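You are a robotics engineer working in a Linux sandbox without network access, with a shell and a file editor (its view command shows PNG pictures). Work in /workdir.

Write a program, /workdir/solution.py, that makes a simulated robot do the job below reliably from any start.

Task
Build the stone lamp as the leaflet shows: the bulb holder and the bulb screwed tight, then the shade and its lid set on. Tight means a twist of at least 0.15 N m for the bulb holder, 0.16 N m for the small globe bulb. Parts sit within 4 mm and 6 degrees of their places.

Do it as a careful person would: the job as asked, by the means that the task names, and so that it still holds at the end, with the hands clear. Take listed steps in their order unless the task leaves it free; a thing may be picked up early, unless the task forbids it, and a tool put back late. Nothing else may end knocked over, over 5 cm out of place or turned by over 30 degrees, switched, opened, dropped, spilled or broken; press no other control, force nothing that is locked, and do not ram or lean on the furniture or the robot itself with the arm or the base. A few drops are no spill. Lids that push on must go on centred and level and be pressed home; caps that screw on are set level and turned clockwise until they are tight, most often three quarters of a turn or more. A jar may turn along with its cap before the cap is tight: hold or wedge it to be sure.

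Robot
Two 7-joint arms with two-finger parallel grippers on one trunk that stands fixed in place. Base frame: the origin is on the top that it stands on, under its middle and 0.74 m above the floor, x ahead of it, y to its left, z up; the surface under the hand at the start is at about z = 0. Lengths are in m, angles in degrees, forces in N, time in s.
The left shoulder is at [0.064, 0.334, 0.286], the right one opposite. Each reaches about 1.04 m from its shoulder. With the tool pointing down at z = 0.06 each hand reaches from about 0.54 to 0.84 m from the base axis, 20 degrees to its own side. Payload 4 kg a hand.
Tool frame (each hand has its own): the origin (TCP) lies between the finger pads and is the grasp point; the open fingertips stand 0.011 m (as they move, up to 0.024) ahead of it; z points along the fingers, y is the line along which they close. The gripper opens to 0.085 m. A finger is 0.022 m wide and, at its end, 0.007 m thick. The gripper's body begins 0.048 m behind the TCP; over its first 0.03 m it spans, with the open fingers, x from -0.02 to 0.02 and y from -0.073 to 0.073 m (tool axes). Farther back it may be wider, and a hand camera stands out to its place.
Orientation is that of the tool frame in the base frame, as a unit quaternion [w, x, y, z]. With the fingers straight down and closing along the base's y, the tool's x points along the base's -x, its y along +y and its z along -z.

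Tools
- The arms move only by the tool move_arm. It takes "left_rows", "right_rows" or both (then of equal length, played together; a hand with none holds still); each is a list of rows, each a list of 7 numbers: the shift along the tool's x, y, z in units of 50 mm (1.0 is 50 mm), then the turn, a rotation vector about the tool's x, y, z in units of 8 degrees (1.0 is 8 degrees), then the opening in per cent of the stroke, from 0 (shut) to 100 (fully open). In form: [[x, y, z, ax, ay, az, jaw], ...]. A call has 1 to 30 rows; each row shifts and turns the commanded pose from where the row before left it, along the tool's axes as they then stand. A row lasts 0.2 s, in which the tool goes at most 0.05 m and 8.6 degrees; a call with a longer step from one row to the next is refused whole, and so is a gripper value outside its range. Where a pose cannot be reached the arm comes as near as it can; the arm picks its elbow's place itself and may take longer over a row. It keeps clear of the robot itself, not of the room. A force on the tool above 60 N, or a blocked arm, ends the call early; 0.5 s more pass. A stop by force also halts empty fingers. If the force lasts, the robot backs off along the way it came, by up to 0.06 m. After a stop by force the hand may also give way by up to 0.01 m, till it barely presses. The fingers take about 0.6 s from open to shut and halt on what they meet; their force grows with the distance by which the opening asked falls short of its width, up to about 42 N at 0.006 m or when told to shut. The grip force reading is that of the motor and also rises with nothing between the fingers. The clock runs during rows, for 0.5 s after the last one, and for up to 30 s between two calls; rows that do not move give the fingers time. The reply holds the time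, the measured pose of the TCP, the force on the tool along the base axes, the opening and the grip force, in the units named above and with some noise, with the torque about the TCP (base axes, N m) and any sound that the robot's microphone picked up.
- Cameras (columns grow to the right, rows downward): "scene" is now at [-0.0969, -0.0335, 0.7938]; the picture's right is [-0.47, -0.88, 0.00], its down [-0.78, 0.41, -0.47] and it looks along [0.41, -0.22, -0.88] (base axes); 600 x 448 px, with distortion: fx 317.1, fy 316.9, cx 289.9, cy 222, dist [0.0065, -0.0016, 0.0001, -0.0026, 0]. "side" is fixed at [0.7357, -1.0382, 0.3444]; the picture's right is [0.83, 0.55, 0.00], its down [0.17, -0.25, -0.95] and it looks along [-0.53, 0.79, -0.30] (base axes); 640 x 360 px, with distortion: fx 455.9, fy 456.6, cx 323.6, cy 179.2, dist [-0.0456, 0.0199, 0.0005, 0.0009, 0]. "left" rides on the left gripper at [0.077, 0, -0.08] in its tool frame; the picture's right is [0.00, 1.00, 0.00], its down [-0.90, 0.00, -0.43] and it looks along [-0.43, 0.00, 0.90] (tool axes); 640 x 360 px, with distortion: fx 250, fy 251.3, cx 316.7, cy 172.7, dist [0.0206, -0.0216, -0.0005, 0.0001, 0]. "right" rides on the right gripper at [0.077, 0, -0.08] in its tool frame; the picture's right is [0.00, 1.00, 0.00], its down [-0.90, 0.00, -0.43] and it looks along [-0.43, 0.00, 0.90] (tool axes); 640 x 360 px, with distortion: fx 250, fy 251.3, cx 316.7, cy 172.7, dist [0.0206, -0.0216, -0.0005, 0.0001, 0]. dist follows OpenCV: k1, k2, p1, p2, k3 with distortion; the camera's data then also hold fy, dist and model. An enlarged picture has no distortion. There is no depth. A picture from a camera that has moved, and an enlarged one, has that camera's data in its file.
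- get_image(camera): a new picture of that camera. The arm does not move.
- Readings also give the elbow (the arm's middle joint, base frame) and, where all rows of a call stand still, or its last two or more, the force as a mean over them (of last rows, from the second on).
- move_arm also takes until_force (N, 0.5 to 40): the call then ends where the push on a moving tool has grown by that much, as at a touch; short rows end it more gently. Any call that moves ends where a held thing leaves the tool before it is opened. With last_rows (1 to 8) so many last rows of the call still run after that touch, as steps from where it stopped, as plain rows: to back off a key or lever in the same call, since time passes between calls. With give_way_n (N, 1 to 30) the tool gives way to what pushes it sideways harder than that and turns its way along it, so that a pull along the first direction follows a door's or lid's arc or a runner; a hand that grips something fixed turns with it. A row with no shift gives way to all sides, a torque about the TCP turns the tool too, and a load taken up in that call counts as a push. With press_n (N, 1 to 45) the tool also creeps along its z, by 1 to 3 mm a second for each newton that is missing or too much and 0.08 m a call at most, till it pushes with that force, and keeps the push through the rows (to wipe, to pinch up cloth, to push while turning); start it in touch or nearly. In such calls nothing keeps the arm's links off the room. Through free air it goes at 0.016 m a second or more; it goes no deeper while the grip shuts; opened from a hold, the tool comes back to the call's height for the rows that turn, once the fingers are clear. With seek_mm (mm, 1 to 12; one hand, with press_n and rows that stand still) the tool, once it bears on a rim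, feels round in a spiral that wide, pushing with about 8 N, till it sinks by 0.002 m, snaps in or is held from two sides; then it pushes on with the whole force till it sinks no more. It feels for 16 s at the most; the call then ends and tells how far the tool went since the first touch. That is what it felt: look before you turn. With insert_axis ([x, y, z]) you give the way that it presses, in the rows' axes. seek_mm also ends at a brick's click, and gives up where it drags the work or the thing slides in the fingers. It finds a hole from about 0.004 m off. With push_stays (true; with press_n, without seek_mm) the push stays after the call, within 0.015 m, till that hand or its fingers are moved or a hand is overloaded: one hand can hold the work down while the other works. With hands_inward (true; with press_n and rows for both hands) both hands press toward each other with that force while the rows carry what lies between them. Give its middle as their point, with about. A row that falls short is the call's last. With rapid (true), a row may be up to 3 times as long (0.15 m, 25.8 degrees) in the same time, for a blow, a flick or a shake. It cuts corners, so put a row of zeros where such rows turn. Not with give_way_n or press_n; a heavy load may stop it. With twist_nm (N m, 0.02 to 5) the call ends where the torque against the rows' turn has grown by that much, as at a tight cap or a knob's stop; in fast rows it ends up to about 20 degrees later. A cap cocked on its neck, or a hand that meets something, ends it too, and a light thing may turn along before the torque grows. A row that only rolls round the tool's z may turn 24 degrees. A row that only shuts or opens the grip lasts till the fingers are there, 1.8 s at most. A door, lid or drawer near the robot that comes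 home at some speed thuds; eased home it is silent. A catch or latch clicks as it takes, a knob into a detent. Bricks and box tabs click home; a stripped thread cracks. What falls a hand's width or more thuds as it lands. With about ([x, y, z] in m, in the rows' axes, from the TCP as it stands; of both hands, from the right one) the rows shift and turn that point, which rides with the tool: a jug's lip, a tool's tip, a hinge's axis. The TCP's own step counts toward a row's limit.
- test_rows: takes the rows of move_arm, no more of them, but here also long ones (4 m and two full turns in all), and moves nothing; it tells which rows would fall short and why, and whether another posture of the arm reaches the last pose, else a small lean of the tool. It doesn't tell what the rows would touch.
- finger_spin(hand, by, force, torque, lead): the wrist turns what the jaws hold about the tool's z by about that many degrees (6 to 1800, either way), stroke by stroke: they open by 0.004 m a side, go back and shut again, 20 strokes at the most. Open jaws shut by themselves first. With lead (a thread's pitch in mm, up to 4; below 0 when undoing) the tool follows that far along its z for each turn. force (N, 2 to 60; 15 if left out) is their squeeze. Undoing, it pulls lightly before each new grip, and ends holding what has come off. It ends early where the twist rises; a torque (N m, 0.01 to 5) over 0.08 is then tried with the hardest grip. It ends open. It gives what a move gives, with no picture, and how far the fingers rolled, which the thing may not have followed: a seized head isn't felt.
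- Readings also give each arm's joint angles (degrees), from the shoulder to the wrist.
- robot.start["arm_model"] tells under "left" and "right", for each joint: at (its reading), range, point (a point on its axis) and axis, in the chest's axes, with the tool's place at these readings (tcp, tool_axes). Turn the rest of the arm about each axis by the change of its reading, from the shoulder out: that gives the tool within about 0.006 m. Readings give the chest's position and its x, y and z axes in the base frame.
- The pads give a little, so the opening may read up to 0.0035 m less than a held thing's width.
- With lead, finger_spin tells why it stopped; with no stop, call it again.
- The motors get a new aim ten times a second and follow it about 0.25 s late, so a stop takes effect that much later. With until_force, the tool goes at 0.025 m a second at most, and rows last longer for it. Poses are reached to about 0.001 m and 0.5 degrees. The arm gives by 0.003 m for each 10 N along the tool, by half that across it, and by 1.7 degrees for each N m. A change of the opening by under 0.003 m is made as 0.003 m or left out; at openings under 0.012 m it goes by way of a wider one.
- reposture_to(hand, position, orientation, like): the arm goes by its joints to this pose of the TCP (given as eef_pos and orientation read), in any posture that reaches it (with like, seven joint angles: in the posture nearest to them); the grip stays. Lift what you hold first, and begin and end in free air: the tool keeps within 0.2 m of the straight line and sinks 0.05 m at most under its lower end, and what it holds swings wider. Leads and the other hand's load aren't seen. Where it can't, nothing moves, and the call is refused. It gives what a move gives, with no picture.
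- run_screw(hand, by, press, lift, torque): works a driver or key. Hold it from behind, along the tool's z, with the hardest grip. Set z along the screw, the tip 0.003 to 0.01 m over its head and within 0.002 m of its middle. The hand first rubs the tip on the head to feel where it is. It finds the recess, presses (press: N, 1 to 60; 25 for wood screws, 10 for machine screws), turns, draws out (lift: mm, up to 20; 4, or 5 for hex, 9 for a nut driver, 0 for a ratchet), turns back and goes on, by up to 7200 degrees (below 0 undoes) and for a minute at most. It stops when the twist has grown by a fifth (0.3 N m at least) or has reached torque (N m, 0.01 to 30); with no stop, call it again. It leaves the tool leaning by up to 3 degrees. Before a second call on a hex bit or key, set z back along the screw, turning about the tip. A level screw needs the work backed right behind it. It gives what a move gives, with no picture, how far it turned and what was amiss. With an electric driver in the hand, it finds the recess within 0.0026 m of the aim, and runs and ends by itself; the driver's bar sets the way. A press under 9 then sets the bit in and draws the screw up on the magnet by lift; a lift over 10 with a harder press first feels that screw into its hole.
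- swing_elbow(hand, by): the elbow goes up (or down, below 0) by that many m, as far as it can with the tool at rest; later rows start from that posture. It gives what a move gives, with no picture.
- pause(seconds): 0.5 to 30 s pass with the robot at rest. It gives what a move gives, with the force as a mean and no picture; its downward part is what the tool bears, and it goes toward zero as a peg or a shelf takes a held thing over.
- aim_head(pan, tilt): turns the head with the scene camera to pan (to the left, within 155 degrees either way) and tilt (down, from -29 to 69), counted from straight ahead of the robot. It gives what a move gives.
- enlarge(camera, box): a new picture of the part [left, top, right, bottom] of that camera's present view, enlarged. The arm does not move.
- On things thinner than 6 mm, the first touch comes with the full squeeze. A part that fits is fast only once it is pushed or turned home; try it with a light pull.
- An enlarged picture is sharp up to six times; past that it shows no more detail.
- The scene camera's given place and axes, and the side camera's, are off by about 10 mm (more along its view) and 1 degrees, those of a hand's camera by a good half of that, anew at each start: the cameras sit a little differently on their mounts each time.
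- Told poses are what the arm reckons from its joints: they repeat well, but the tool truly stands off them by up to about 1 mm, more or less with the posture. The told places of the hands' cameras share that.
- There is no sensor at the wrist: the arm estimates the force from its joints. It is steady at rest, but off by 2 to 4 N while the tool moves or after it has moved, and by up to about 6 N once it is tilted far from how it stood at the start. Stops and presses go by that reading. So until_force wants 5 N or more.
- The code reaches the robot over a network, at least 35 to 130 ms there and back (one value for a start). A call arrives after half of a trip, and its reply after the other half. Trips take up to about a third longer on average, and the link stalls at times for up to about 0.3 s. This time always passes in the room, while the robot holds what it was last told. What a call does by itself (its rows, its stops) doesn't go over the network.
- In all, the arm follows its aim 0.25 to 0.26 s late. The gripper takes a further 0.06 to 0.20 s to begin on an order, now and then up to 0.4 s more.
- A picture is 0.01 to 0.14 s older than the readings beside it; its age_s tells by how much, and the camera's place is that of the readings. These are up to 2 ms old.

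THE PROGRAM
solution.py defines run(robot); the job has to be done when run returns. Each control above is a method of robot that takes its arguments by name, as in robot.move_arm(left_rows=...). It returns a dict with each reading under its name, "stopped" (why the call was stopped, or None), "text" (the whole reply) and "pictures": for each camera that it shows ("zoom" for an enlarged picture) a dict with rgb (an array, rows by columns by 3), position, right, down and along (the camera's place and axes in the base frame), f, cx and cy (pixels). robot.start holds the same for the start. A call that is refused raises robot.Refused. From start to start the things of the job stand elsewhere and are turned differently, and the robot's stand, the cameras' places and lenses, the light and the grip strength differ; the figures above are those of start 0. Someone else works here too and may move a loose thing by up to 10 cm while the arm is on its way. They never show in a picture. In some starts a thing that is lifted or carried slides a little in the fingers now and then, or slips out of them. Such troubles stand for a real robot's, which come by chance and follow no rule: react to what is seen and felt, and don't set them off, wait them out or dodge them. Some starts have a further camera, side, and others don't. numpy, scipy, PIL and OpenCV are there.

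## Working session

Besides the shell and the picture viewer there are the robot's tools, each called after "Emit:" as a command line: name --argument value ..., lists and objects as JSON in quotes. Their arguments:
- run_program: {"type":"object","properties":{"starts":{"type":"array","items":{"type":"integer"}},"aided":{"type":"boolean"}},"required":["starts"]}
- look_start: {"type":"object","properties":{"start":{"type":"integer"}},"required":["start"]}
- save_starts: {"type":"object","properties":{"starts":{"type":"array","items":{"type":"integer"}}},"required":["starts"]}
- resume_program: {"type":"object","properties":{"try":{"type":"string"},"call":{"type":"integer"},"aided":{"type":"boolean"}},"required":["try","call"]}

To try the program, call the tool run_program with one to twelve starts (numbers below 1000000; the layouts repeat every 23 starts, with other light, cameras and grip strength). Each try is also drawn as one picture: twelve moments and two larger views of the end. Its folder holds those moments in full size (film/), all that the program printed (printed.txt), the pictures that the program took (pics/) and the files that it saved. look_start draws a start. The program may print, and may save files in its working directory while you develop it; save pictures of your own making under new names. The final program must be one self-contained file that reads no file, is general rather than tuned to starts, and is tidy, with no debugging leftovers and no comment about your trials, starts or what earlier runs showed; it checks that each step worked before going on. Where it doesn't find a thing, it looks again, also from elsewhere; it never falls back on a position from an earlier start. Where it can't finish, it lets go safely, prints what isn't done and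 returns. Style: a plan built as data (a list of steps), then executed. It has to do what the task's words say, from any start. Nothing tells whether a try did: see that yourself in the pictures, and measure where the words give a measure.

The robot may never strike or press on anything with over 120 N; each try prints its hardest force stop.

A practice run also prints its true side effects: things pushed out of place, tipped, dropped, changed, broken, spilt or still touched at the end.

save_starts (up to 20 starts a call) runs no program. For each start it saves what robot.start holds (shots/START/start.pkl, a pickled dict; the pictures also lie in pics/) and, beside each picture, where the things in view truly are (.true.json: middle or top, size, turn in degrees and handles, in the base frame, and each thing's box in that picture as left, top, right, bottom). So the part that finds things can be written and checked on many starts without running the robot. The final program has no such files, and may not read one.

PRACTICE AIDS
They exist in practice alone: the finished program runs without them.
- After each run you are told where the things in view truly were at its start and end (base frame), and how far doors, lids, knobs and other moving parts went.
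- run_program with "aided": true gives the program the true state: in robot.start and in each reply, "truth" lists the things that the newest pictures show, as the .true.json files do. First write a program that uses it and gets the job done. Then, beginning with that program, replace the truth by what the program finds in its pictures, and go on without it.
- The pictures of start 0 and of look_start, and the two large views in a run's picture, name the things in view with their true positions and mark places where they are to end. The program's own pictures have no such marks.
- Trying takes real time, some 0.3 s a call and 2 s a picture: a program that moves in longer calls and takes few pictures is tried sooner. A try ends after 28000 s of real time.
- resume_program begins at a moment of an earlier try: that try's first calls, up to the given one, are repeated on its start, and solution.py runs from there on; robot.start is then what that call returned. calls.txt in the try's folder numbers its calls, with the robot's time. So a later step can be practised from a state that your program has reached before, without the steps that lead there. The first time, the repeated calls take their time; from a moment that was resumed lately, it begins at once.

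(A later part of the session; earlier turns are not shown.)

```bash
cd /workdir && cat src/a_geometry.py src/b_shapes.py src/c_vision.py
```

```text
"""Builds the stone lamp: stones and spacers onto the rod, then holder, bulb, shade and lid.

All lengths are in metres and all angles in degrees, except in the profiles (millimetres).
"""
from contextlib import suppress
from dataclasses import dataclass, field
from functools import lru_cache
from itertools import islice, product, takewhile

import cv2
import numpy as np
from scipy.spatial.transform import Rotation

UP = np.array([0.0, 0.0, 1.0])


class Trouble(Exception):
    """A step did not work out; the message says what was seen or felt."""


class Lost(Trouble):
    """A part is not to be found anywhere."""


# ----------------------------------------------------------------------------- geometry

def unit(v):
    return v / (np.linalg.norm(v, axis=-1, keepdims=True) + 1e-12)


def turn(vector):
    return Rotation.from_rotvec(vector).as_matrix()


def rot_z(degrees):
    c, s = np.cos(np.radians(degrees)), np.sin(np.radians(degrees))
    return np.array([[c, -s, 0], [s, c, 0], [0, 0, 1]])


def rot_y(degrees):
    c, s = np.cos(np.radians(degrees)), np.sin(np.radians(degrees))
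    return np.array([[c, 0, s], [0, 1, 0], [-s, 0, c]])


def angle_between(a, b):
    return float(np.degrees(np.arccos(np.clip(unit(a) @ unit(b), -1, 1))))


def wrap(degrees):
    return (degrees + 180) % 360 - 180


def upright_on(axis):
    """The smallest rotation that takes the vertical to this axis."""
    hinge = np.cross(UP, axis)
    if np.linalg.norm(hinge) < 1e-9:
        return np.eye(3) if axis[2] > 0 else rot_y(180)
    return turn(unit(hinge) * np.radians(angle_between(UP, axis)))


def direction(heading, lean):
    """The unit vector that leans from the vertical toward a compass heading."""
    return rot_z(heading) @ rot_y(lean) @ UP


def downward(heading, lean=0.0):
    """Tool orientation: fingers down, camera toward the heading; a lean lifts the camera."""
    return rot_z(heading) @ np.diag([1.0, -1.0, -1.0]) @ rot_y(lean)


@dataclass
class Pose:
    p: np.ndarray
    R: np.ndarray = field(default_factory=lambda: np.eye(3))

    def __matmul__(self, other):
        return Pose(self.p + self.R @ other.p, self.R @ other.R)

    @property
    def axis(self):
        return self.R[:, 2]

    @property
    def tilt(self):
        return angle_between(self.axis, UP)

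    def inverse(self):
        return Pose(-self.R.T @ self.p, self.R.T)

    def outward(self, points):
        return points @ self.R.T + self.p

    def inward(self, points):
        return (points - self.p) @ self.R

    def shifted(self, shift):
        return Pose(self.p + shift, self.R)

    def raised(self, height):
        return self.shifted(height * UP)

    def toward(self, other, share):
        swing = Rotation.from_matrix(self.R.T @ other.R).as_rotvec()
        return Pose(self.p + share * (other.p - self.p), self.R @ turn(share * swing))

    def gap(self, other):
        """Distance and angle to another pose."""
        swing = Rotation.from_matrix(self.R.T @ other.R).magnitude()
        return float(np.linalg.norm(other.p - self.p)), float(np.degrees(swing))


def box_distance(points, middle, half):
    """Signed distance of points from boxes that lie along the axes."""
    q = np.abs(points - middle) - half
    return np.linalg.norm(np.maximum(q, 0), axis=-1) + np.minimum(q.max(axis=-1), 0)


# ----------------------------------------------------------------------------- the parts

class Shape:
    """A turned part. The profile lists (radius, height) counter-clockwise from the underside;
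    a third entry marks a corner that shows as a line even where it is no outline. The band
    (radius, from, to) is where the pads take it, and lying is its tilt once it has fallen over."""

    CELL, BORDER = 0.0001, 0.01

    def __init__(self, paint, profile, band=(0, 0, 0), lying=(), flips=False):
        self.paint, self.band, self.lying, self.flips = paint, np.array(band) / 1000, lying, flips
        self.corners = np.array([c[:2] for c in profile], float) / 1000
        self.sharp = np.array([len(c) > 2 for c in profile])
        self.radius, self.height = self.corners.max(axis=0)
        self.size = float(np.hypot(2 * self.radius, self.height))
        self.sides = np.roll(self.corners, -1, axis=0) - self.corners
        self.normals = unit(self.sides[:, ::-1] * [1, -1])
        self.extent = np.array([self.radius + self.BORDER, self.height + 2 * self.BORDER])
        solid = np.zeros((self.extent[::-1] / self.CELL + 2).astype(int), np.uint8)
        cv2.fillPoly(solid, [np.round((self.corners + [0, self.BORDER]) / self.CELL).astype(np.int32)], 1)
        outside, inside = (cv2.distanceTransform(m, cv2.DIST_L2, 5) for m in (1 - solid, solid))
        self.section = (outside - inside) * self.CELL
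        self.skin = self._skin()

    def _skin(self, spacing=0.005):
        rings = []
        for corner, side in zip(self.corners, self.sides):
            for share in np.arange(0, 1, spacing / max(np.linalg.norm(side), spacing)):
                r, z = corner + share * side
                a = np.linspace(0, 2 * np.pi, max(1, int(2.4 * np.pi * r / spacing)), endpoint=False)
                rings.append(np.column_stack([r * np.cos(a), r * np.sin(a), z + 0 * a]))
        return np.vstack(rings)

    def middle(self, pose):
        return pose.p + pose.axis * self.height / 2

    def lowest(self, pose):
        upness = pose.axis[2]
        return pose.p[2] + np.min(self.corners @ [-np.sqrt(max(0, 1 - upness ** 2)), upness])

    def flipped(self, pose):
        return pose @ Pose(self.height * UP, rot_y(180))

    def distance(self, points):
        """Signed distance of points (in the part's frame) from the part."""
        r, z = np.hypot(points[..., 0], points[..., 1]), points[..., 2] + self.BORDER
        near_r, near_z = np.minimum(r, self.extent[0]), np.clip(z, 0, self.extent[1])
        within = self.section[(near_z / self.CELL + 0.5).astype(int), (near_r / self.CELL + 0.5).astype(int)]
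        return within + np.hypot(r - near_r, z - near_z)

    def blocks(self, points, rays, length=None):
        """Whether rays from these points run through the part (its own frame)."""
        steps = np.concatenate([np.arange(0.0006, 0.005, 0.0007), np.arange(0.005, length or self.size, 0.0018)])
        return (self.distance(points[:, None] + steps[:, None] * rays[:, None]) < -0.00025).any(axis=1)

    def lines(self, eye, spacing):
        """Points of the lines seen from the eye, the direction across each line, and which of
        the points lie on the outline against the background (all in the part's frame)."""
        far, facing = np.hypot(eye[0], eye[1]) + 1e-9, np.arctan2(eye[1], eye[0])
        counts = np.where(self.corners[:, 0] > 0, np.maximum(12, 2 * np.pi * self.corners[:, 0] / spacing), 0).astype(int)
        ring = np.repeat(np.arange(len(counts)), counts)
        around = np.concatenate([(np.arange(n) + 0.5) * 2 * np.pi / n for n in counts if n])
        sight = np.column_stack([far * np.cos(around), np.full(len(ring), eye[2])]) - self.corners[ring]
        after, before = self.normals[ring], self.normals[ring - 1]
        shows_after, shows_before = (sight * after).sum(1) > 0, (sight * before).sum(1) > 0
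        bulges = before[:, 0] * after[:, 1] > before[:, 1] * after[:, 0]
        rim = (shows_after != shows_before) & bulges
        keep = rim | (shows_after & shows_before & self.sharp[ring])
        spots, angles, rims = [self.corners[ring][keep]], [around[keep]], [rim[keep]]
        normals, slopes = [(after + before)[keep]], [np.zeros((keep.sum(), 2))]
        for corner, side, normal in zip(self.corners, self.sides, self.normals):
            n = int(np.linalg.norm(side) / spacing)
            cosine = (corner @ normal - normal[1] * eye[2]) / (normal[0] * far + 1e-12)
            if n and normal[0] > 0 and corner[0] > 0 and abs(cosine) < 1:
                spots.append(np.tile(corner + np.outer((np.arange(n) + 0.5) / n, side), (2, 1)))
                angles.append(np.repeat([np.arccos(cosine), -np.arccos(cosine)], n))
                rims.append(np.ones(2 * n, bool))
                normals.append(np.tile(normal, (2 * n, 1)))
                slopes.append(np.tile(side, (2 * n, 1)))
        a, rim, slopes = np.concatenate(angles) + facing, np.concatenate(rims), np.vstack(slopes)

        def spun(rz):
            return np.column_stack([rz[:, 0] * np.cos(a), rz[:, 0] * np.sin(a), rz[:, 1]])

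        points = spun(np.vstack(spots))
        along = np.where(slopes.any(axis=1)[:, None], spun(slopes), np.column_stack([-np.sin(a), np.cos(a), 0 * a]))
        rays = unit(eye - points)
        across = unit(np.cross(rays, along))
        across *= np.where((across * spun(np.vstack(normals))).sum(1) < 0, -1, 1)[:, None]
        seen = ~self.blocks(points, rays)
        points, across, rays, rim = points[seen], across[seen], rays[seen], rim[seen]
        return points, across, rim & ~self.blocks(points + 0.0006 * across, -rays)


def ring(paint, radius, height, round_off, bore, chamfer):
    """A ring with rounded outer edges and a chamfered bore."""
    a = np.radians([0, 30, 60, 90])
    low = [(radius - round_off * (1 - np.sin(t)), round_off * (1 - np.cos(t))) for t in a]
    high = [(r, height - z) for r, z in low[::-1]]
    inner = [(bore + chamfer, height, 1), (bore, height - chamfer, 1), (bore, chamfer, 1), (bore + chamfer, 0, 1)]
    return Shape(paint, low + high + inner, (radius, 0.7 * round_off, height - 0.7 * round_off), (90,), flips=True)


STONES = {"green": 28.85, "red": 26.85, "blue": 24.85, "yellow": 22.85, "purple": 20.85, "white": 19.05}
SHAPES = {f"{colour} stone": ring(colour, radius, 13, 2.8, 5.4, 0.6) for colour, radius in STONES.items()}
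SHAPES.update({
    "spacer": ring("brass", 10.95, 9, 1.1, 5.55, 0.7),
    "holder": Shape("brass", [(5.3, 0, 1), (29.2, 0), (29.2, 3, 1), (24.8, 3), (24.8, 9.2, 1), (23.5, 10.8), (13.4, 11),
                              (13.8, 19), (13.8, 31), (13.4, 35.1), (12.4, 36.2, 1), (7, 36.2, 1), (6.0, 35.1, 1),
                              (6.0, 20)], (13.8, 15, 35), (116,)),
    "bulb": Shape("white", [(0, 0), (2.5, 0), (5.4, 2.8), (5.4, 15, 1), (12, 19.2, 1), (12.4, 28.4, 1), (16.5, 35.5, 1),
                            (16.5, 47.6, 1), (8.7, 55.9), (0, 57.9)], (16.5, 35.5, 47.6), (75, 95)),
    "shade": Shape("amber", [(25.5, 0, 1), (28.8, 0, 1), (28.8, 78, 1), (25.5, 78, 1)], (29, 45, 78), (90,), flips=True),
    "lid": Shape("brass", [(0, 0), (23.4, 0), (25, 1.5, 1), (25, 7), (28.8, 7), (28.8, 8.8), (4, 14), (4, 16.3),
                           (7.8, 18.4), (7.8, 26.2), (6.2, 27.9, 1), (0, 27.9)], (7.9, 18.4, 26.2), (140,)),
})
FOOT = Shape("brown", [(0, 0), (63, 0), (64.7, 2), (64.7, 12), (63, 14.6), (55.5, 18), (52, 23, 1), (0, 23)])
ROD = Shape("brass", [(0, 23), (20, 23), (21, 24.6), (21, 26.2), (19, 27.4), (4.9, 29.5), (4.9, 157.2), (3.9, 160, 1),
                      (0, 160)])


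# ----------------------------------------------------------------------------- seeing

def ramp(x, low, high):
    return np.clip((x - low) / (high - low), 0, 1)


def tones(rgb, grey, floor=6.0):
    """Lightness, warmth and goldenness, all counted from the board's grey. Shadows leave the
    last two nearly alone; wood is warm but not golden, brass is both."""
    r, g, b = np.moveaxis(np.log(rgb + floor) - np.log(grey + floor), -1, 0)
    return (r + g + b) / 3, r - b, g - b - 0.62 * (r - b)


def paint_share(paint, light, warm, gold):
    """How well pixels match a paint, from 0 to 1."""
    if paint in ("brass", "yellow"):
        return ramp(gold, 0.05, 0.11) * ramp(warm, 0.25, 0.5)
    if paint == "amber":
        return ramp(warm - 0.4 * light, 1.2, 1.45) * ramp(gold, -0.33, -0.25) * ramp(gold, 0.13, 0.08)
    if paint == "green":
        return ramp(gold, 0.15, 0.3) * ramp(warm, 0.25, 0.0)
    if paint == "red":
        return ramp(gold, -0.2, -0.35) * ramp(warm, 0.35, 0.6) * ramp(light, -1.5, -1.2)
    if paint == "blue":
        return ramp(warm, -0.25, -0.45) * ramp(gold, -0.22, -0.12)
    if paint == "purple":
        return ramp(gold, -0.12, -0.25) * ramp(warm, 0.2, 0.0)
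    if paint == "white":
        pale = ramp(light + 2.5 * np.minimum(warm, 0.35), 0.2, 0.45)
        return pale * ramp(np.abs(gold), 0.1, 0.06) * ramp(warm + 0.35 * np.maximum(light, 0), 0.56, 0.44)
    if paint == "brown":
        return ramp(gold, 0.0, -0.04) * ramp(warm, 0.2, 0.35) * ramp(light, 0.2, -0.1)
    return ramp(warm, 0.45, 0.2) * ramp(np.abs(gold), 0.12, 0.06)


class View:
    """One picture, with the camera's pose, and the tool and jaws that may hide things in it."""

    def __init__(self, picture, grey, mount=None, tool=None, opening=0.0):
        axes = np.column_stack([picture[key] for key in ("right", "down", "along")])
        self.told = Pose(np.array(picture["position"], float), Rotation.from_matrix(axes).as_matrix())
        self.mount = mount or Pose(np.zeros(3))
        self.f, self.centre = picture["f"], np.array([picture["cx"], picture["cy"]])
        self.rgb = cv2.GaussianBlur(np.asarray(picture["rgb"], np.float32), (0, 0), 0.8)
        self.grey, self.tool, self.opening = np.asarray(grey, np.float32), tool, opening
        self.cache = {}

    @property
    def camera(self):
        return self.told @ self.mount

    def project(self, points):
        q = self.camera.inward(points)
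        return self.centre + self.f * q[..., :2] / np.maximum(q[..., 2:], 1e-3)

    def ground(self, pixel, height):
        """The point at this height that a pixel shows."""
        ray = self.camera.R @ np.append((np.asarray(pixel) - self.centre) / self.f, 1)
        return self.camera.p + ray * (height - self.camera.p[2]) / min(ray[2], -1e-3)

    def shows(self, points, margin=0.0015):
        """Which points lie in the picture and are not behind the fingers."""
        uv = self.project(points)
        inside = ((uv > 2) & (uv < np.array(self.rgb.shape[1::-1]) - 3)).all(axis=-1)
        if self.tool is None:
            return inside
        eye = self.tool.inward(self.camera.p)
        rays = self.tool.inward(points) - eye
        rays[np.abs(rays) < 1e-9] = 1e-9
        for middle, half in zip(*finger_boxes(self.opening)):
            ends = (middle - eye - half - margin) / rays, (middle - eye + half + margin) / rays
            enter, leave = np.minimum(*ends).max(axis=-1), np.maximum(*ends).min(axis=-1)
            inside &= (enter > leave) | (enter > 1.2)
        return inside

    def sample(self, image, points):
        uv = self.project(points).astype(np.float32)
        return cv2.remap(image, uv[..., 0], uv[..., 1], cv2.INTER_LINEAR, borderMode=cv2.BORDER_REPLICATE)

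    def paint(self, paint):
        if paint not in self.cache:
            self.cache[paint] = paint_share(paint, *tones(self.rgb, self.grey)).astype(np.float32)
        return self.cache[paint]

    def layers(self, paint, pixels):
        """Tones and the paint's share as one image, smoothed for steps of so many pixels."""
        blur = int(np.log2(max(pixels, 1)) + 0.5)
        if (paint, blur) not in self.cache:
            light, warm, gold = tones(self.rgb, self.grey, 20.0)
            image = np.dstack([0.7 * light, warm, 3.5 * gold, self.paint(paint)]).astype(np.float32)
            self.cache[paint, blur] = cv2.GaussianBlur(image, (0, 0), 0.5 * 2 ** blur) if blur else image
        return self.cache[paint, blur]


def find_edges(view, paint, points, across, outline, reach):
    """For each point of a line, how far across it the picture's edge lies, and how plain it is."""
    pixel = np.median(view.camera.inward(points)[:, 2]) / view.f
    step = max(pixel * 0.8, reach / 9)
    count = max(3, int(round(reach / step)))
    steps = np.arange(-count - 1, count + 2)
    strip = view.sample(view.layers(paint, step / pixel), points[:, None] + (steps * step)[:, None] * across[:, None])
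    change = strip[:, 2:] - strip[:, :-2]
    contrast = np.linalg.norm(change[..., :3], axis=-1)
    plain = contrast / (contrast + 0.1)
    plain[outline] = 0.6 * plain[outline] + 0.5 * np.clip(-2 * change[outline, :, 3], -0.5, 1)
    inner = contrast[:, 1:-1]
    peaks = (inner >= contrast[:, :-2]) & (inner >= contrast[:, 2:])
    merit = peaks * np.maximum(plain[:, 1:-1], 0) * (1 - 0.5 * (steps[2:-2] / count) ** 2)
    rows, best = np.arange(len(points)), merit.argmax(axis=1)
    before, at, after = (contrast[rows, best + k] for k in range(3))
    fine = np.clip(0.5 * (after - before) / np.maximum(2 * at - before - after, 1e-6), -0.5, 0.5)
    return (steps[2:-2][best] + fine) * step, (peaks * np.maximum(plain[:, 1:-1], 0))[rows, best], pixel


def match(shape, pose, view, reach, spacing, hidden=None):
    """Pairs the part's lines with the picture's edges: points, directions, offsets, weights,
    which of the points are outline, and the size of a pixel."""
    points, across, outline = shape.lines(pose.inward(view.camera.p), spacing)
    points, across = pose.outward(points), across @ pose.R.T
    seen = view.shows(points)
    if hidden is not None:
        seen &= ~hidden(view, points)
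    if seen.sum() < 8:
        return np.zeros((0, 3)), np.zeros((0, 3)), np.zeros(0), np.zeros(0), np.zeros(0, bool), 0.001
    points, across, outline = points[seen], across[seen], outline[seen]
    offsets, plain, pixel = find_edges(view, shape.paint, points, across, outline, reach)
    return points, across, offsets, plain * np.where(outline, 1.0, 0.6), outline, pixel


def solve(rows, offsets, weights, reach, firm_rows, firm_offsets):
    """Robust least squares over the edges, together with some firm equations."""
    step = np.zeros(rows.shape[1])
    for width in (0.8, 0.4, 0.25):
        w = weights / (1 + ((offsets - rows @ step) / (width * reach)) ** 2) ** 2
        step = np.linalg.solve(rows.T @ (rows * w[:, None]) + firm_rows.T @ firm_rows,
                               rows.T @ (w * offsets) + firm_rows.T @ firm_offsets)
    return step


COARSE = (0.007, 0.004, 0.0025, 0.0015)
FINE = (0.002, 0.0012, 0.0008, 0.0006, 0.0006)
LEVEL = np.eye(3)[:2]
CHANCE_EDGE = 0.15


def fit(shape, pose, view, reaches, floor=None, square_to=(), hidden=None):
    """Moves the pose till the part's lines lie on the picture's edges. With a floor, the part
    rests on that height. Its axis stays at right angles to the given directions."""
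    for reach in reaches:
        spacing = shape.radius / (5 if reach > 0.002 else 10)
        points, across, offsets, weights, *_ = match(shape, pose, view, reach, spacing, hidden)
        middle, hinges = shape.middle(pose), pose.R[:, :2] / shape.radius
        rows = np.hstack([across, np.cross(points - middle, across) @ hinges])
        firm, wanted = list(np.diag([0.1, 0.1, 0.1, 0.3, 0.3])), [0.0] * 5
        for way in square_to:
            firm.append([0, 0, 0, *np.cross(pose.axis, way) @ hinges])
            wanted.append(-pose.axis @ way)
        if floor is not None:
            firm.append([0, 0, 30, 0, 0])
            wanted.append(30 * (floor - shape.lowest(pose)))
        step = solve(rows, offsets, weights, reach, np.array(firm), np.array(wanted))
        R = turn(hinges @ step[3:]) @ pose.R
        pose = Pose(middle + step[:3] - R[:, 2] * shape.height / 2, R)
    return pose


def silhouette(shape, pose, view):
    """The pixels that the part covers."""
    a = np.linspace(0, 2 * np.pi, 32, endpoint=False)
    r, z = shape.corners.T[:, :, None]
    rings = view.project(pose.outward(np.stack([r * np.cos(a), r * np.sin(a), z + 0 * a], axis=-1)))
    rings = np.clip(np.round(rings), -5000, 5000).astype(np.int32)
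    mask = np.zeros(view.rgb.shape[:2], np.uint8)
    for pair in zip(rings, np.roll(rings, 1, axis=0)):
        cv2.fillConvexPoly(mask, cv2.convexHull(np.vstack(pair)), 1)
    return mask > 0


def agreement(shape, pose, view, hidden=None, reach=0.001):
    """How much of the part's lines lies on edges in the picture, as a share of its outline."""
    _, _, offsets, weights, outline, pixel = match(shape, pose, view, reach, shape.radius / 10, hidden)
    found = weights / (1 + (offsets / (reach / 4 + 0.6 * pixel)) ** 2)
    return float(np.sum(found - CHANCE_EDGE) / max(outline.sum(), 50))


def resting(shape, view, pixel, axis, floor):
    """The pose with this axis that rests on the floor and shows its middle at the pixel."""
    pose = Pose(np.zeros(3), upright_on(axis))
    rise = shape.middle(pose)[2] - shape.lowest(pose)
    return pose.shifted(view.ground(pixel, floor + rise) - shape.middle(pose))
```

```bash
cd /workdir && cat src/d_hand.py src/e_room.py src/f_find.py src/i_scan.py
```

```text
# ----------------------------------------------------------------------------- the hand's shape

STROKE = 0.085
PAD_FLANK = 0.011, (0.0014, 0.0074), (-0.0371, -0.0027)


def fingertip(opening):
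    """How far the fingertips stand ahead of the TCP; the fingers swing on 57 mm links."""
    return np.sqrt(0.057 ** 2 - (opening / 2 - 0.006) ** 2) - 0.0327


def as_boxes(spans):
    spans = np.array(spans, float)
    return (spans[:, ::2] + spans[:, 1::2]) / 2, np.abs(spans[:, 1::2] - spans[:, ::2]) / 2


def finger_boxes(opening):
    """Pads, their backs and the knuckles in the tool frame, as middles and half sizes."""
    tip, y = fingertip(opening), opening / 2
    spans = []
    for s in (1, -1):
        spans += [(-0.011, 0.011, s * y, s * (y + 0.007), tip - 0.038, tip),
                  (-0.008, 0.008, s * y, s * (y + 0.014), tip - 0.038, tip - 0.006),
                  (-0.014, 0.014, s * y, s * (y + 0.022), tip - 0.048, tip - 0.034),
                  (-0.019, 0.019, s * (y + 0.001), s * (0.044 + 0.37 * opening), tip - 0.066, tip - 0.042),
                  (-0.02, 0.02, s * 0.02, s * 0.073, -0.098, tip - 0.06)]
    return as_boxes(spans)


def box_skin(middle, half, spacing):
    ticks = [np.linspace(-1, 1, int(2 * h / spacing) + 2) for h in half]
    grid = np.array(list(product(*ticks)))
    return middle + half * grid[np.abs(grid).max(axis=1) == 1]


def with_radius(points, radius=0.0):
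    return np.column_stack([points, np.full(len(points), radius)])


@lru_cache(maxsize=64)
def finger_balls(opening):
    """The fingers as small balls (x, y, z, radius) in the tool frame."""
    pieces = zip(*finger_boxes(opening), [0.0035, 0.006, 0.007, 0.008, 0.012] * 2, [0, 0, 0.001, 0.002, 0.003] * 2)
    return np.vstack([with_radius(box_skin(middle, half, spacing), pad) for middle, half, spacing, pad in pieces])


def body_balls():
    """Palm, cameras and wrist in the same form."""
    boxes = as_boxes([(-0.02, 0.02, -0.03, 0.03, -0.1, -0.048), (-0.055, -0.03, -0.02, 0.02, -0.123, -0.083),
                      (0.065, 0.1, -0.016, 0.016, -0.115, -0.08), (0.04, 0.075, -0.012, 0.012, -0.126, -0.11),
                      (0.04, 0.085, -0.047, 0.047, -0.175, -0.135)])
    neck = [(0, 0, -h, 0.042 if h < 0.17 else 0.051) for h in np.arange(0.125, 0.34, 0.015)]
    return np.vstack([with_radius(box_skin(*box, 0.008), 0.003) for box in zip(*boxes)] + [neck])


BODY = body_balls()
CAMERA = Pose(np.array([0.077, 0.0, -0.08]), rot_y(-25.5) @ rot_z(90))


# ----------------------------------------------------------------------------- what stands where

BOARD_TOP = 0.012
BOARD_HALF = np.array([0.13, 0.36])
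BOARD_TRIM = 0.006
BULB_STAND = np.array([-0.06, -0.315, 0.014]), np.array([0.021, 0.021, 0.014])
BULB_IN_STAND = 0.0155
LEAFLET_HALF, LEAFLET_TOP, LEAFLET_LEAN = 0.21, 0.265, 30
ROBOT_POSTS = [([0.06, 0.33, 0.0], [0.06, 0.33, 0.29], 0.05), ([0.06, -0.33, 0.0], [0.06, -0.33, 0.29], 0.05),
               ([0.0, 0.0, 0.0], [0.0, 0.0, 0.1], 0.05), ([0.0, 0.0, 0.1], [-0.06, 0.0, 0.8], 0.04)]


@dataclass(eq=False)
class Part:
    kind: str
    pose: Pose
    score: float = 0.0

    @property
    def shape(self):
        return SHAPES[self.kind]

    @property
    def middle(self):
        return self.shape.middle(self.pose)


def post_distance(points, start, end, radius):
    start, along = np.asarray(start), np.subtract(end, start)
    share = np.clip((points - start) @ along / (along @ along), 0, 1)
    return np.linalg.norm(points - start - share[..., None] * along, axis=-1) - radius


class Room:
    """The board, the leaflet behind it, the lamp with what is built on it, and the loose parts."""

    def __init__(self):
        self.board = self.leaflet = self.lamp = None
        self.parts, self.built, self.to_build = [], [], []

    def on_lamp(self, height):
        return self.lamp.raised(height)

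    def lamp_pieces(self):
        if self.lamp is None:
            return []
        return [(FOOT, self.lamp), (ROD, self.lamp)] + [(SHAPES[kind], self.on_lamp(z)) for kind, z in self.built]

    def lamp_top(self):
        return max(pose.p[2] + shape.height for shape, pose in self.lamp_pieces())

    def build(self, kind, height):
        self.built.append((kind, height))
        self.to_build.remove(kind)

    def loose(self, kind):
        return [part for part in self.parts if part.kind == kind]

    def missing(self, kind):
        return self.to_build.count(kind) - len(self.loose(kind))

    def note(self, part):
        """Takes a part just seen into the list, in place of older sightings of it."""
        self.parts = [old for old in self.parts if old.shape.distance(old.pose.inward(part.middle)) > 0.007]
        if self.missing(part.kind) <= 0:
            self.parts.remove(min(self.loose(part.kind), key=lambda old: old.score))
        self.parts.append(part)

    def things(self, but=None):
        return self.lamp_pieces() + [(part.shape, part.pose) for part in self.parts if part is not but]

    def board_edge(self, point):
        """How far a point lies outside the board, and the heading that leads off the board there."""
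        spot = self.board.inward(point)[:2]
        over = np.abs(spot) - BOARD_HALF
        way = np.sign(spot) * (np.clip(over + 0.015, 0, None) if over.min() > -0.015 else over == over.max())
        way = self.board.R[:2, :2] @ way
        return float(box_distance(spot, 0, BOARD_HALF)), float(np.degrees(np.arctan2(way[1], way[0])))

    def ground_distance(self, points):
        if self.board is None:
            return points[..., 2]
        local = self.board.inward(points)
        plate = box_distance(local, 0, np.append(BOARD_HALF, BOARD_TOP))
        return np.minimum(np.minimum(points[..., 2], plate), box_distance(local, *BULB_STAND))

    def fixture_distance(self, points, posts=()):
        """Distance from the leaflet and from the robot's own posts."""
        gaps = [post_distance(points, *post) for post in [*ROBOT_POSTS, *posts]]
        if self.leaflet is not None:
            x, y, z = np.moveaxis(self.leaflet.inward(points), -1, 0)
            lean = np.radians(LEAFLET_LEAN)
            out = np.stack([z * np.sin(lean) - x * np.cos(lean), np.abs(y) - LEAFLET_HALF, z - LEAFLET_TOP])
            gaps.append(np.linalg.norm(np.maximum(out, 0), axis=0) + np.minimum(out.max(axis=0), 0) - 0.008)
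        return np.min(gaps, axis=0)

    def thing_distance(self, points, things, within=0.1):
        gaps = np.full(points.shape[:-1], within)
        for shape, pose in things:
            near = ((points - shape.middle(pose)) ** 2).sum(axis=-1) < (shape.size / 2 + within) ** 2
            if near.any():
                gaps[near] = np.minimum(gaps[near], shape.distance(pose.inward(points[near])))
        return gaps


def hidden_by(things):
    """A test for points that these things hide from a camera."""
    def hidden(view, points):
        result = np.zeros(len(points), bool)
        rays = unit(view.camera.p - points)
        for shape, pose in things:
            to_thing = shape.middle(pose) - points
            ahead = (to_thing * rays).sum(axis=1)
            near = (np.linalg.norm(np.cross(to_thing, rays), axis=1) < shape.size / 2) & (ahead > -shape.size / 2)
            if near.any():
                starts = points[near] + rays[near] * np.maximum(ahead[near] - shape.size / 2, 0)[:, None]
                result[near] |= shape.blocks(pose.inward(starts), rays[near] @ pose.R)
        return result
    return hidden


# ----------------------------------------------------------------------------- telling parts apart

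LOOKALIKES = (("spacer", "holder", "lid", "yellow stone"), ("white stone", "bulb"))
PLAIN_ENOUGH = 0.2


def merit(shape, pose, view, hidden=None):
    """How well a part explains a picture: its lines lie on edges and its paint fills it."""
    return agreement(shape, pose, view, hidden) * (0.2 + 0.8 * min(painted(shape, pose, view) / 0.7, 1))


def painted(shape, pose, view):
    """The share of the part's place in the picture that has its paint."""
    covered = silhouette(shape, pose, view)
    return float(view.paint(shape.paint)[covered].mean()) if covered.sum() > 20 else 0.0


def stances(shape, spot, room):
    """The ways in which a part may rest near this spot: its axis and the height under it."""
    outside, heading = room.board_edge(spot)
    floors = [BOARD_TOP] * (outside < 0.015) + [0.0] * (outside > -0.015)
    if np.linalg.norm((spot - room.lamp.p)[:2]) < FOOT.radius:
        floors.append(room.lamp.p[2] + FOOT.height)
    if shape is SHAPES["bulb"] and np.linalg.norm(room.board.inward(spot)[:2] - BULB_STAND[0][:2]) < 0.04:
        yield UP, BULB_IN_STAND
    for floor in floors:
        yield UP, floor
        for tilt in shape.lying:
            for around in range(0, 180 if shape.flips else 360, 30):
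                yield direction(around, tilt), floor
    if -0.02 < outside < shape.radius + 0.015:
        for tilt in (15, 30, 45):
            yield direction(heading, tilt), 0.0


def likelihood(shape, pose, floor, room):
    """How believable it is that a part stays as it is: standing, lying, or propped on the board's edge."""
    skin = pose.outward(shape.skin)
    gap = room.ground_distance(skin[skin[:, 2] > 0.0045]).min()
    if floor == 0 and gap < -0.004 or floor > 0 and room.board_edge(shape.middle(pose))[0] > 0.004:
        return 0.6
    if pose.tilt < 1:
        return 1.0
    propped = floor == 0 and gap < 0.003 and pose.tilt > 10
    return 0.9 if propped or any(abs(pose.tilt - tilt) < 12 for tilt in shape.lying) else 0.7


def identify(kinds, view, pixel, room, hidden=None):
    """The part, of these kinds, that best explains the picture around a pixel."""
    trials = []
    for kind in kinds:
        shape = SHAPES[kind]
        reaches = [shape.size * share for share in (0.2, 0.12, 0.07, 0.04)]
        rough = []
        for axis, floor in stances(shape, view.ground(pixel, 0.02), room):
            square_to = LEVEL if axis is UP else ()
            pose = fit(shape, resting(shape, view, pixel, axis, floor), view, reaches, floor, square_to, hidden)
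            rough.append((axis is not UP, -agreement(shape, pose, view, hidden, 0.002), pose, floor, square_to))
        for _, _, pose, floor, square_to in sorted(rough, key=lambda trial: trial[:2])[:6]:
            pose = fit(shape, pose, view, FINE, floor, square_to, hidden)
            if shape.flips and pose.tilt > 90:
                pose = shape.flipped(pose)
            trials.append(Part(kind, pose, likelihood(shape, pose, floor, room) * merit(shape, pose, view, hidden)))
    return max(trials, key=lambda part: part.score)


# ----------------------------------------------------------------------------- the loose parts

def in_sight(arm, view, point):
    """Whether neither the robot nor the leaflet stands between the camera and the point."""
    ray = np.linspace(point + 0.01 * unit(view.camera.p - point), view.camera.p, 40)
    return arm.room.fixture_distance(ray, arm.other.posts() + arm.posts()[:1]).min() > 0


def examine(arm, kind, point):
    """Looks closely at what may be a part of this kind; notes and returns what it is, or None."""
    room = arm.room
    view = arm.close_up(point, 0.6 * SHAPES[kind].size + 0.008)
    kinds = [k for k in next((group for group in LOOKALIKES if kind in group), [kind]) if k in room.to_build]
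    others = [(shape, pose) for shape, pose in room.things() if shape.distance(pose.inward(point)) > 0.007]
    part = identify(kinds, view, view.project(point), room, hidden_by(others))
    if part.score < PLAIN_ENOUGH:
        return None
    room.note(part)
    return part


def forget_gone(arm, view):
    """Strikes out the parts whose places are in plain view and empty."""
    room = arm.room
    for part in list(room.parts):
        skin = part.pose.outward(part.shape.skin[::7])
        seen = view.shows(skin, 0.004) & ~hidden_by(room.things(but=part))(view, skin)
        if seen.all() and in_sight(arm, view, part.middle) and painted(part.shape, part.pose, view) < 0.15:
            room.parts.remove(part)


def unexplained(view, paint, room, grid):
    """The paint at these points, apart from what belongs to known things."""
    known = np.any([silhouette(shape, pose, view) for shape, pose in room.things()], axis=0)
    known = cv2.dilate(known.astype(np.float32), np.ones((5, 5)))
    return view.sample(view.paint(paint) * (1 - known), grid)


def scan(arm):
    """Brings the list of loose parts up to date with all that the hand's camera shows from here."""
    room, view, cell = arm.room, arm.view(), 0.003
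    forget_gone(arm, view)
    grid = room.board.outward(flat_grid(*(np.arange(-half, half, cell) for half in BOARD_HALF + 0.35), 0.02))
    far = np.linalg.norm(flat_grid(*[np.arange(-16, 17) * cell] * 2, 0), axis=-1)
    wanted = [kind for kind in SHAPES if room.missing(kind) > 0]
    seen = view.shows(grid) & (np.linalg.norm(grid - view.camera.p, axis=-1) < 0.7) if wanted else None
    for kind in sorted(wanted, key=lambda kind: -SHAPES[kind].size):
        shape, looks = SHAPES[kind], 0
        unseen = cv2.dilate(1 - seen.astype(np.uint8), (far < 0.7 * shape.radius).astype(np.uint8))
        kernel = np.where(far < shape.radius, 1 / np.sum(far < shape.radius), 0)
        halo = (far > shape.radius + 0.006) & (far < shape.radius + 0.016)
        kernel -= (1 if shape.paint == "white" else 0.3) * halo / halo.sum()
        untried = unseen == 0
        for _ in range(15):
            if room.missing(kind) <= 0 or looks > room.to_build.count(kind) + 2:
                break
            paint = unexplained(view, shape.paint, room, grid) * seen
            scores = cv2.filter2D(paint, -1, kernel) * untried
            if scores.max() < 0.25:
                break
            point = grid[np.unravel_index(scores.argmax(), scores.shape)]
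            untried &= np.linalg.norm(grid - point, axis=-1) > shape.radius + 0.005
            for _ in range(3):
                weights = paint * (np.linalg.norm(grid - point, axis=-1) < 0.55 * shape.size) + 1e-9
                point = np.tensordot(weights, grid) / weights.sum()
            if in_sight(arm, view, point):
                looks += 1
                examine(arm, kind, point)
    return view
```

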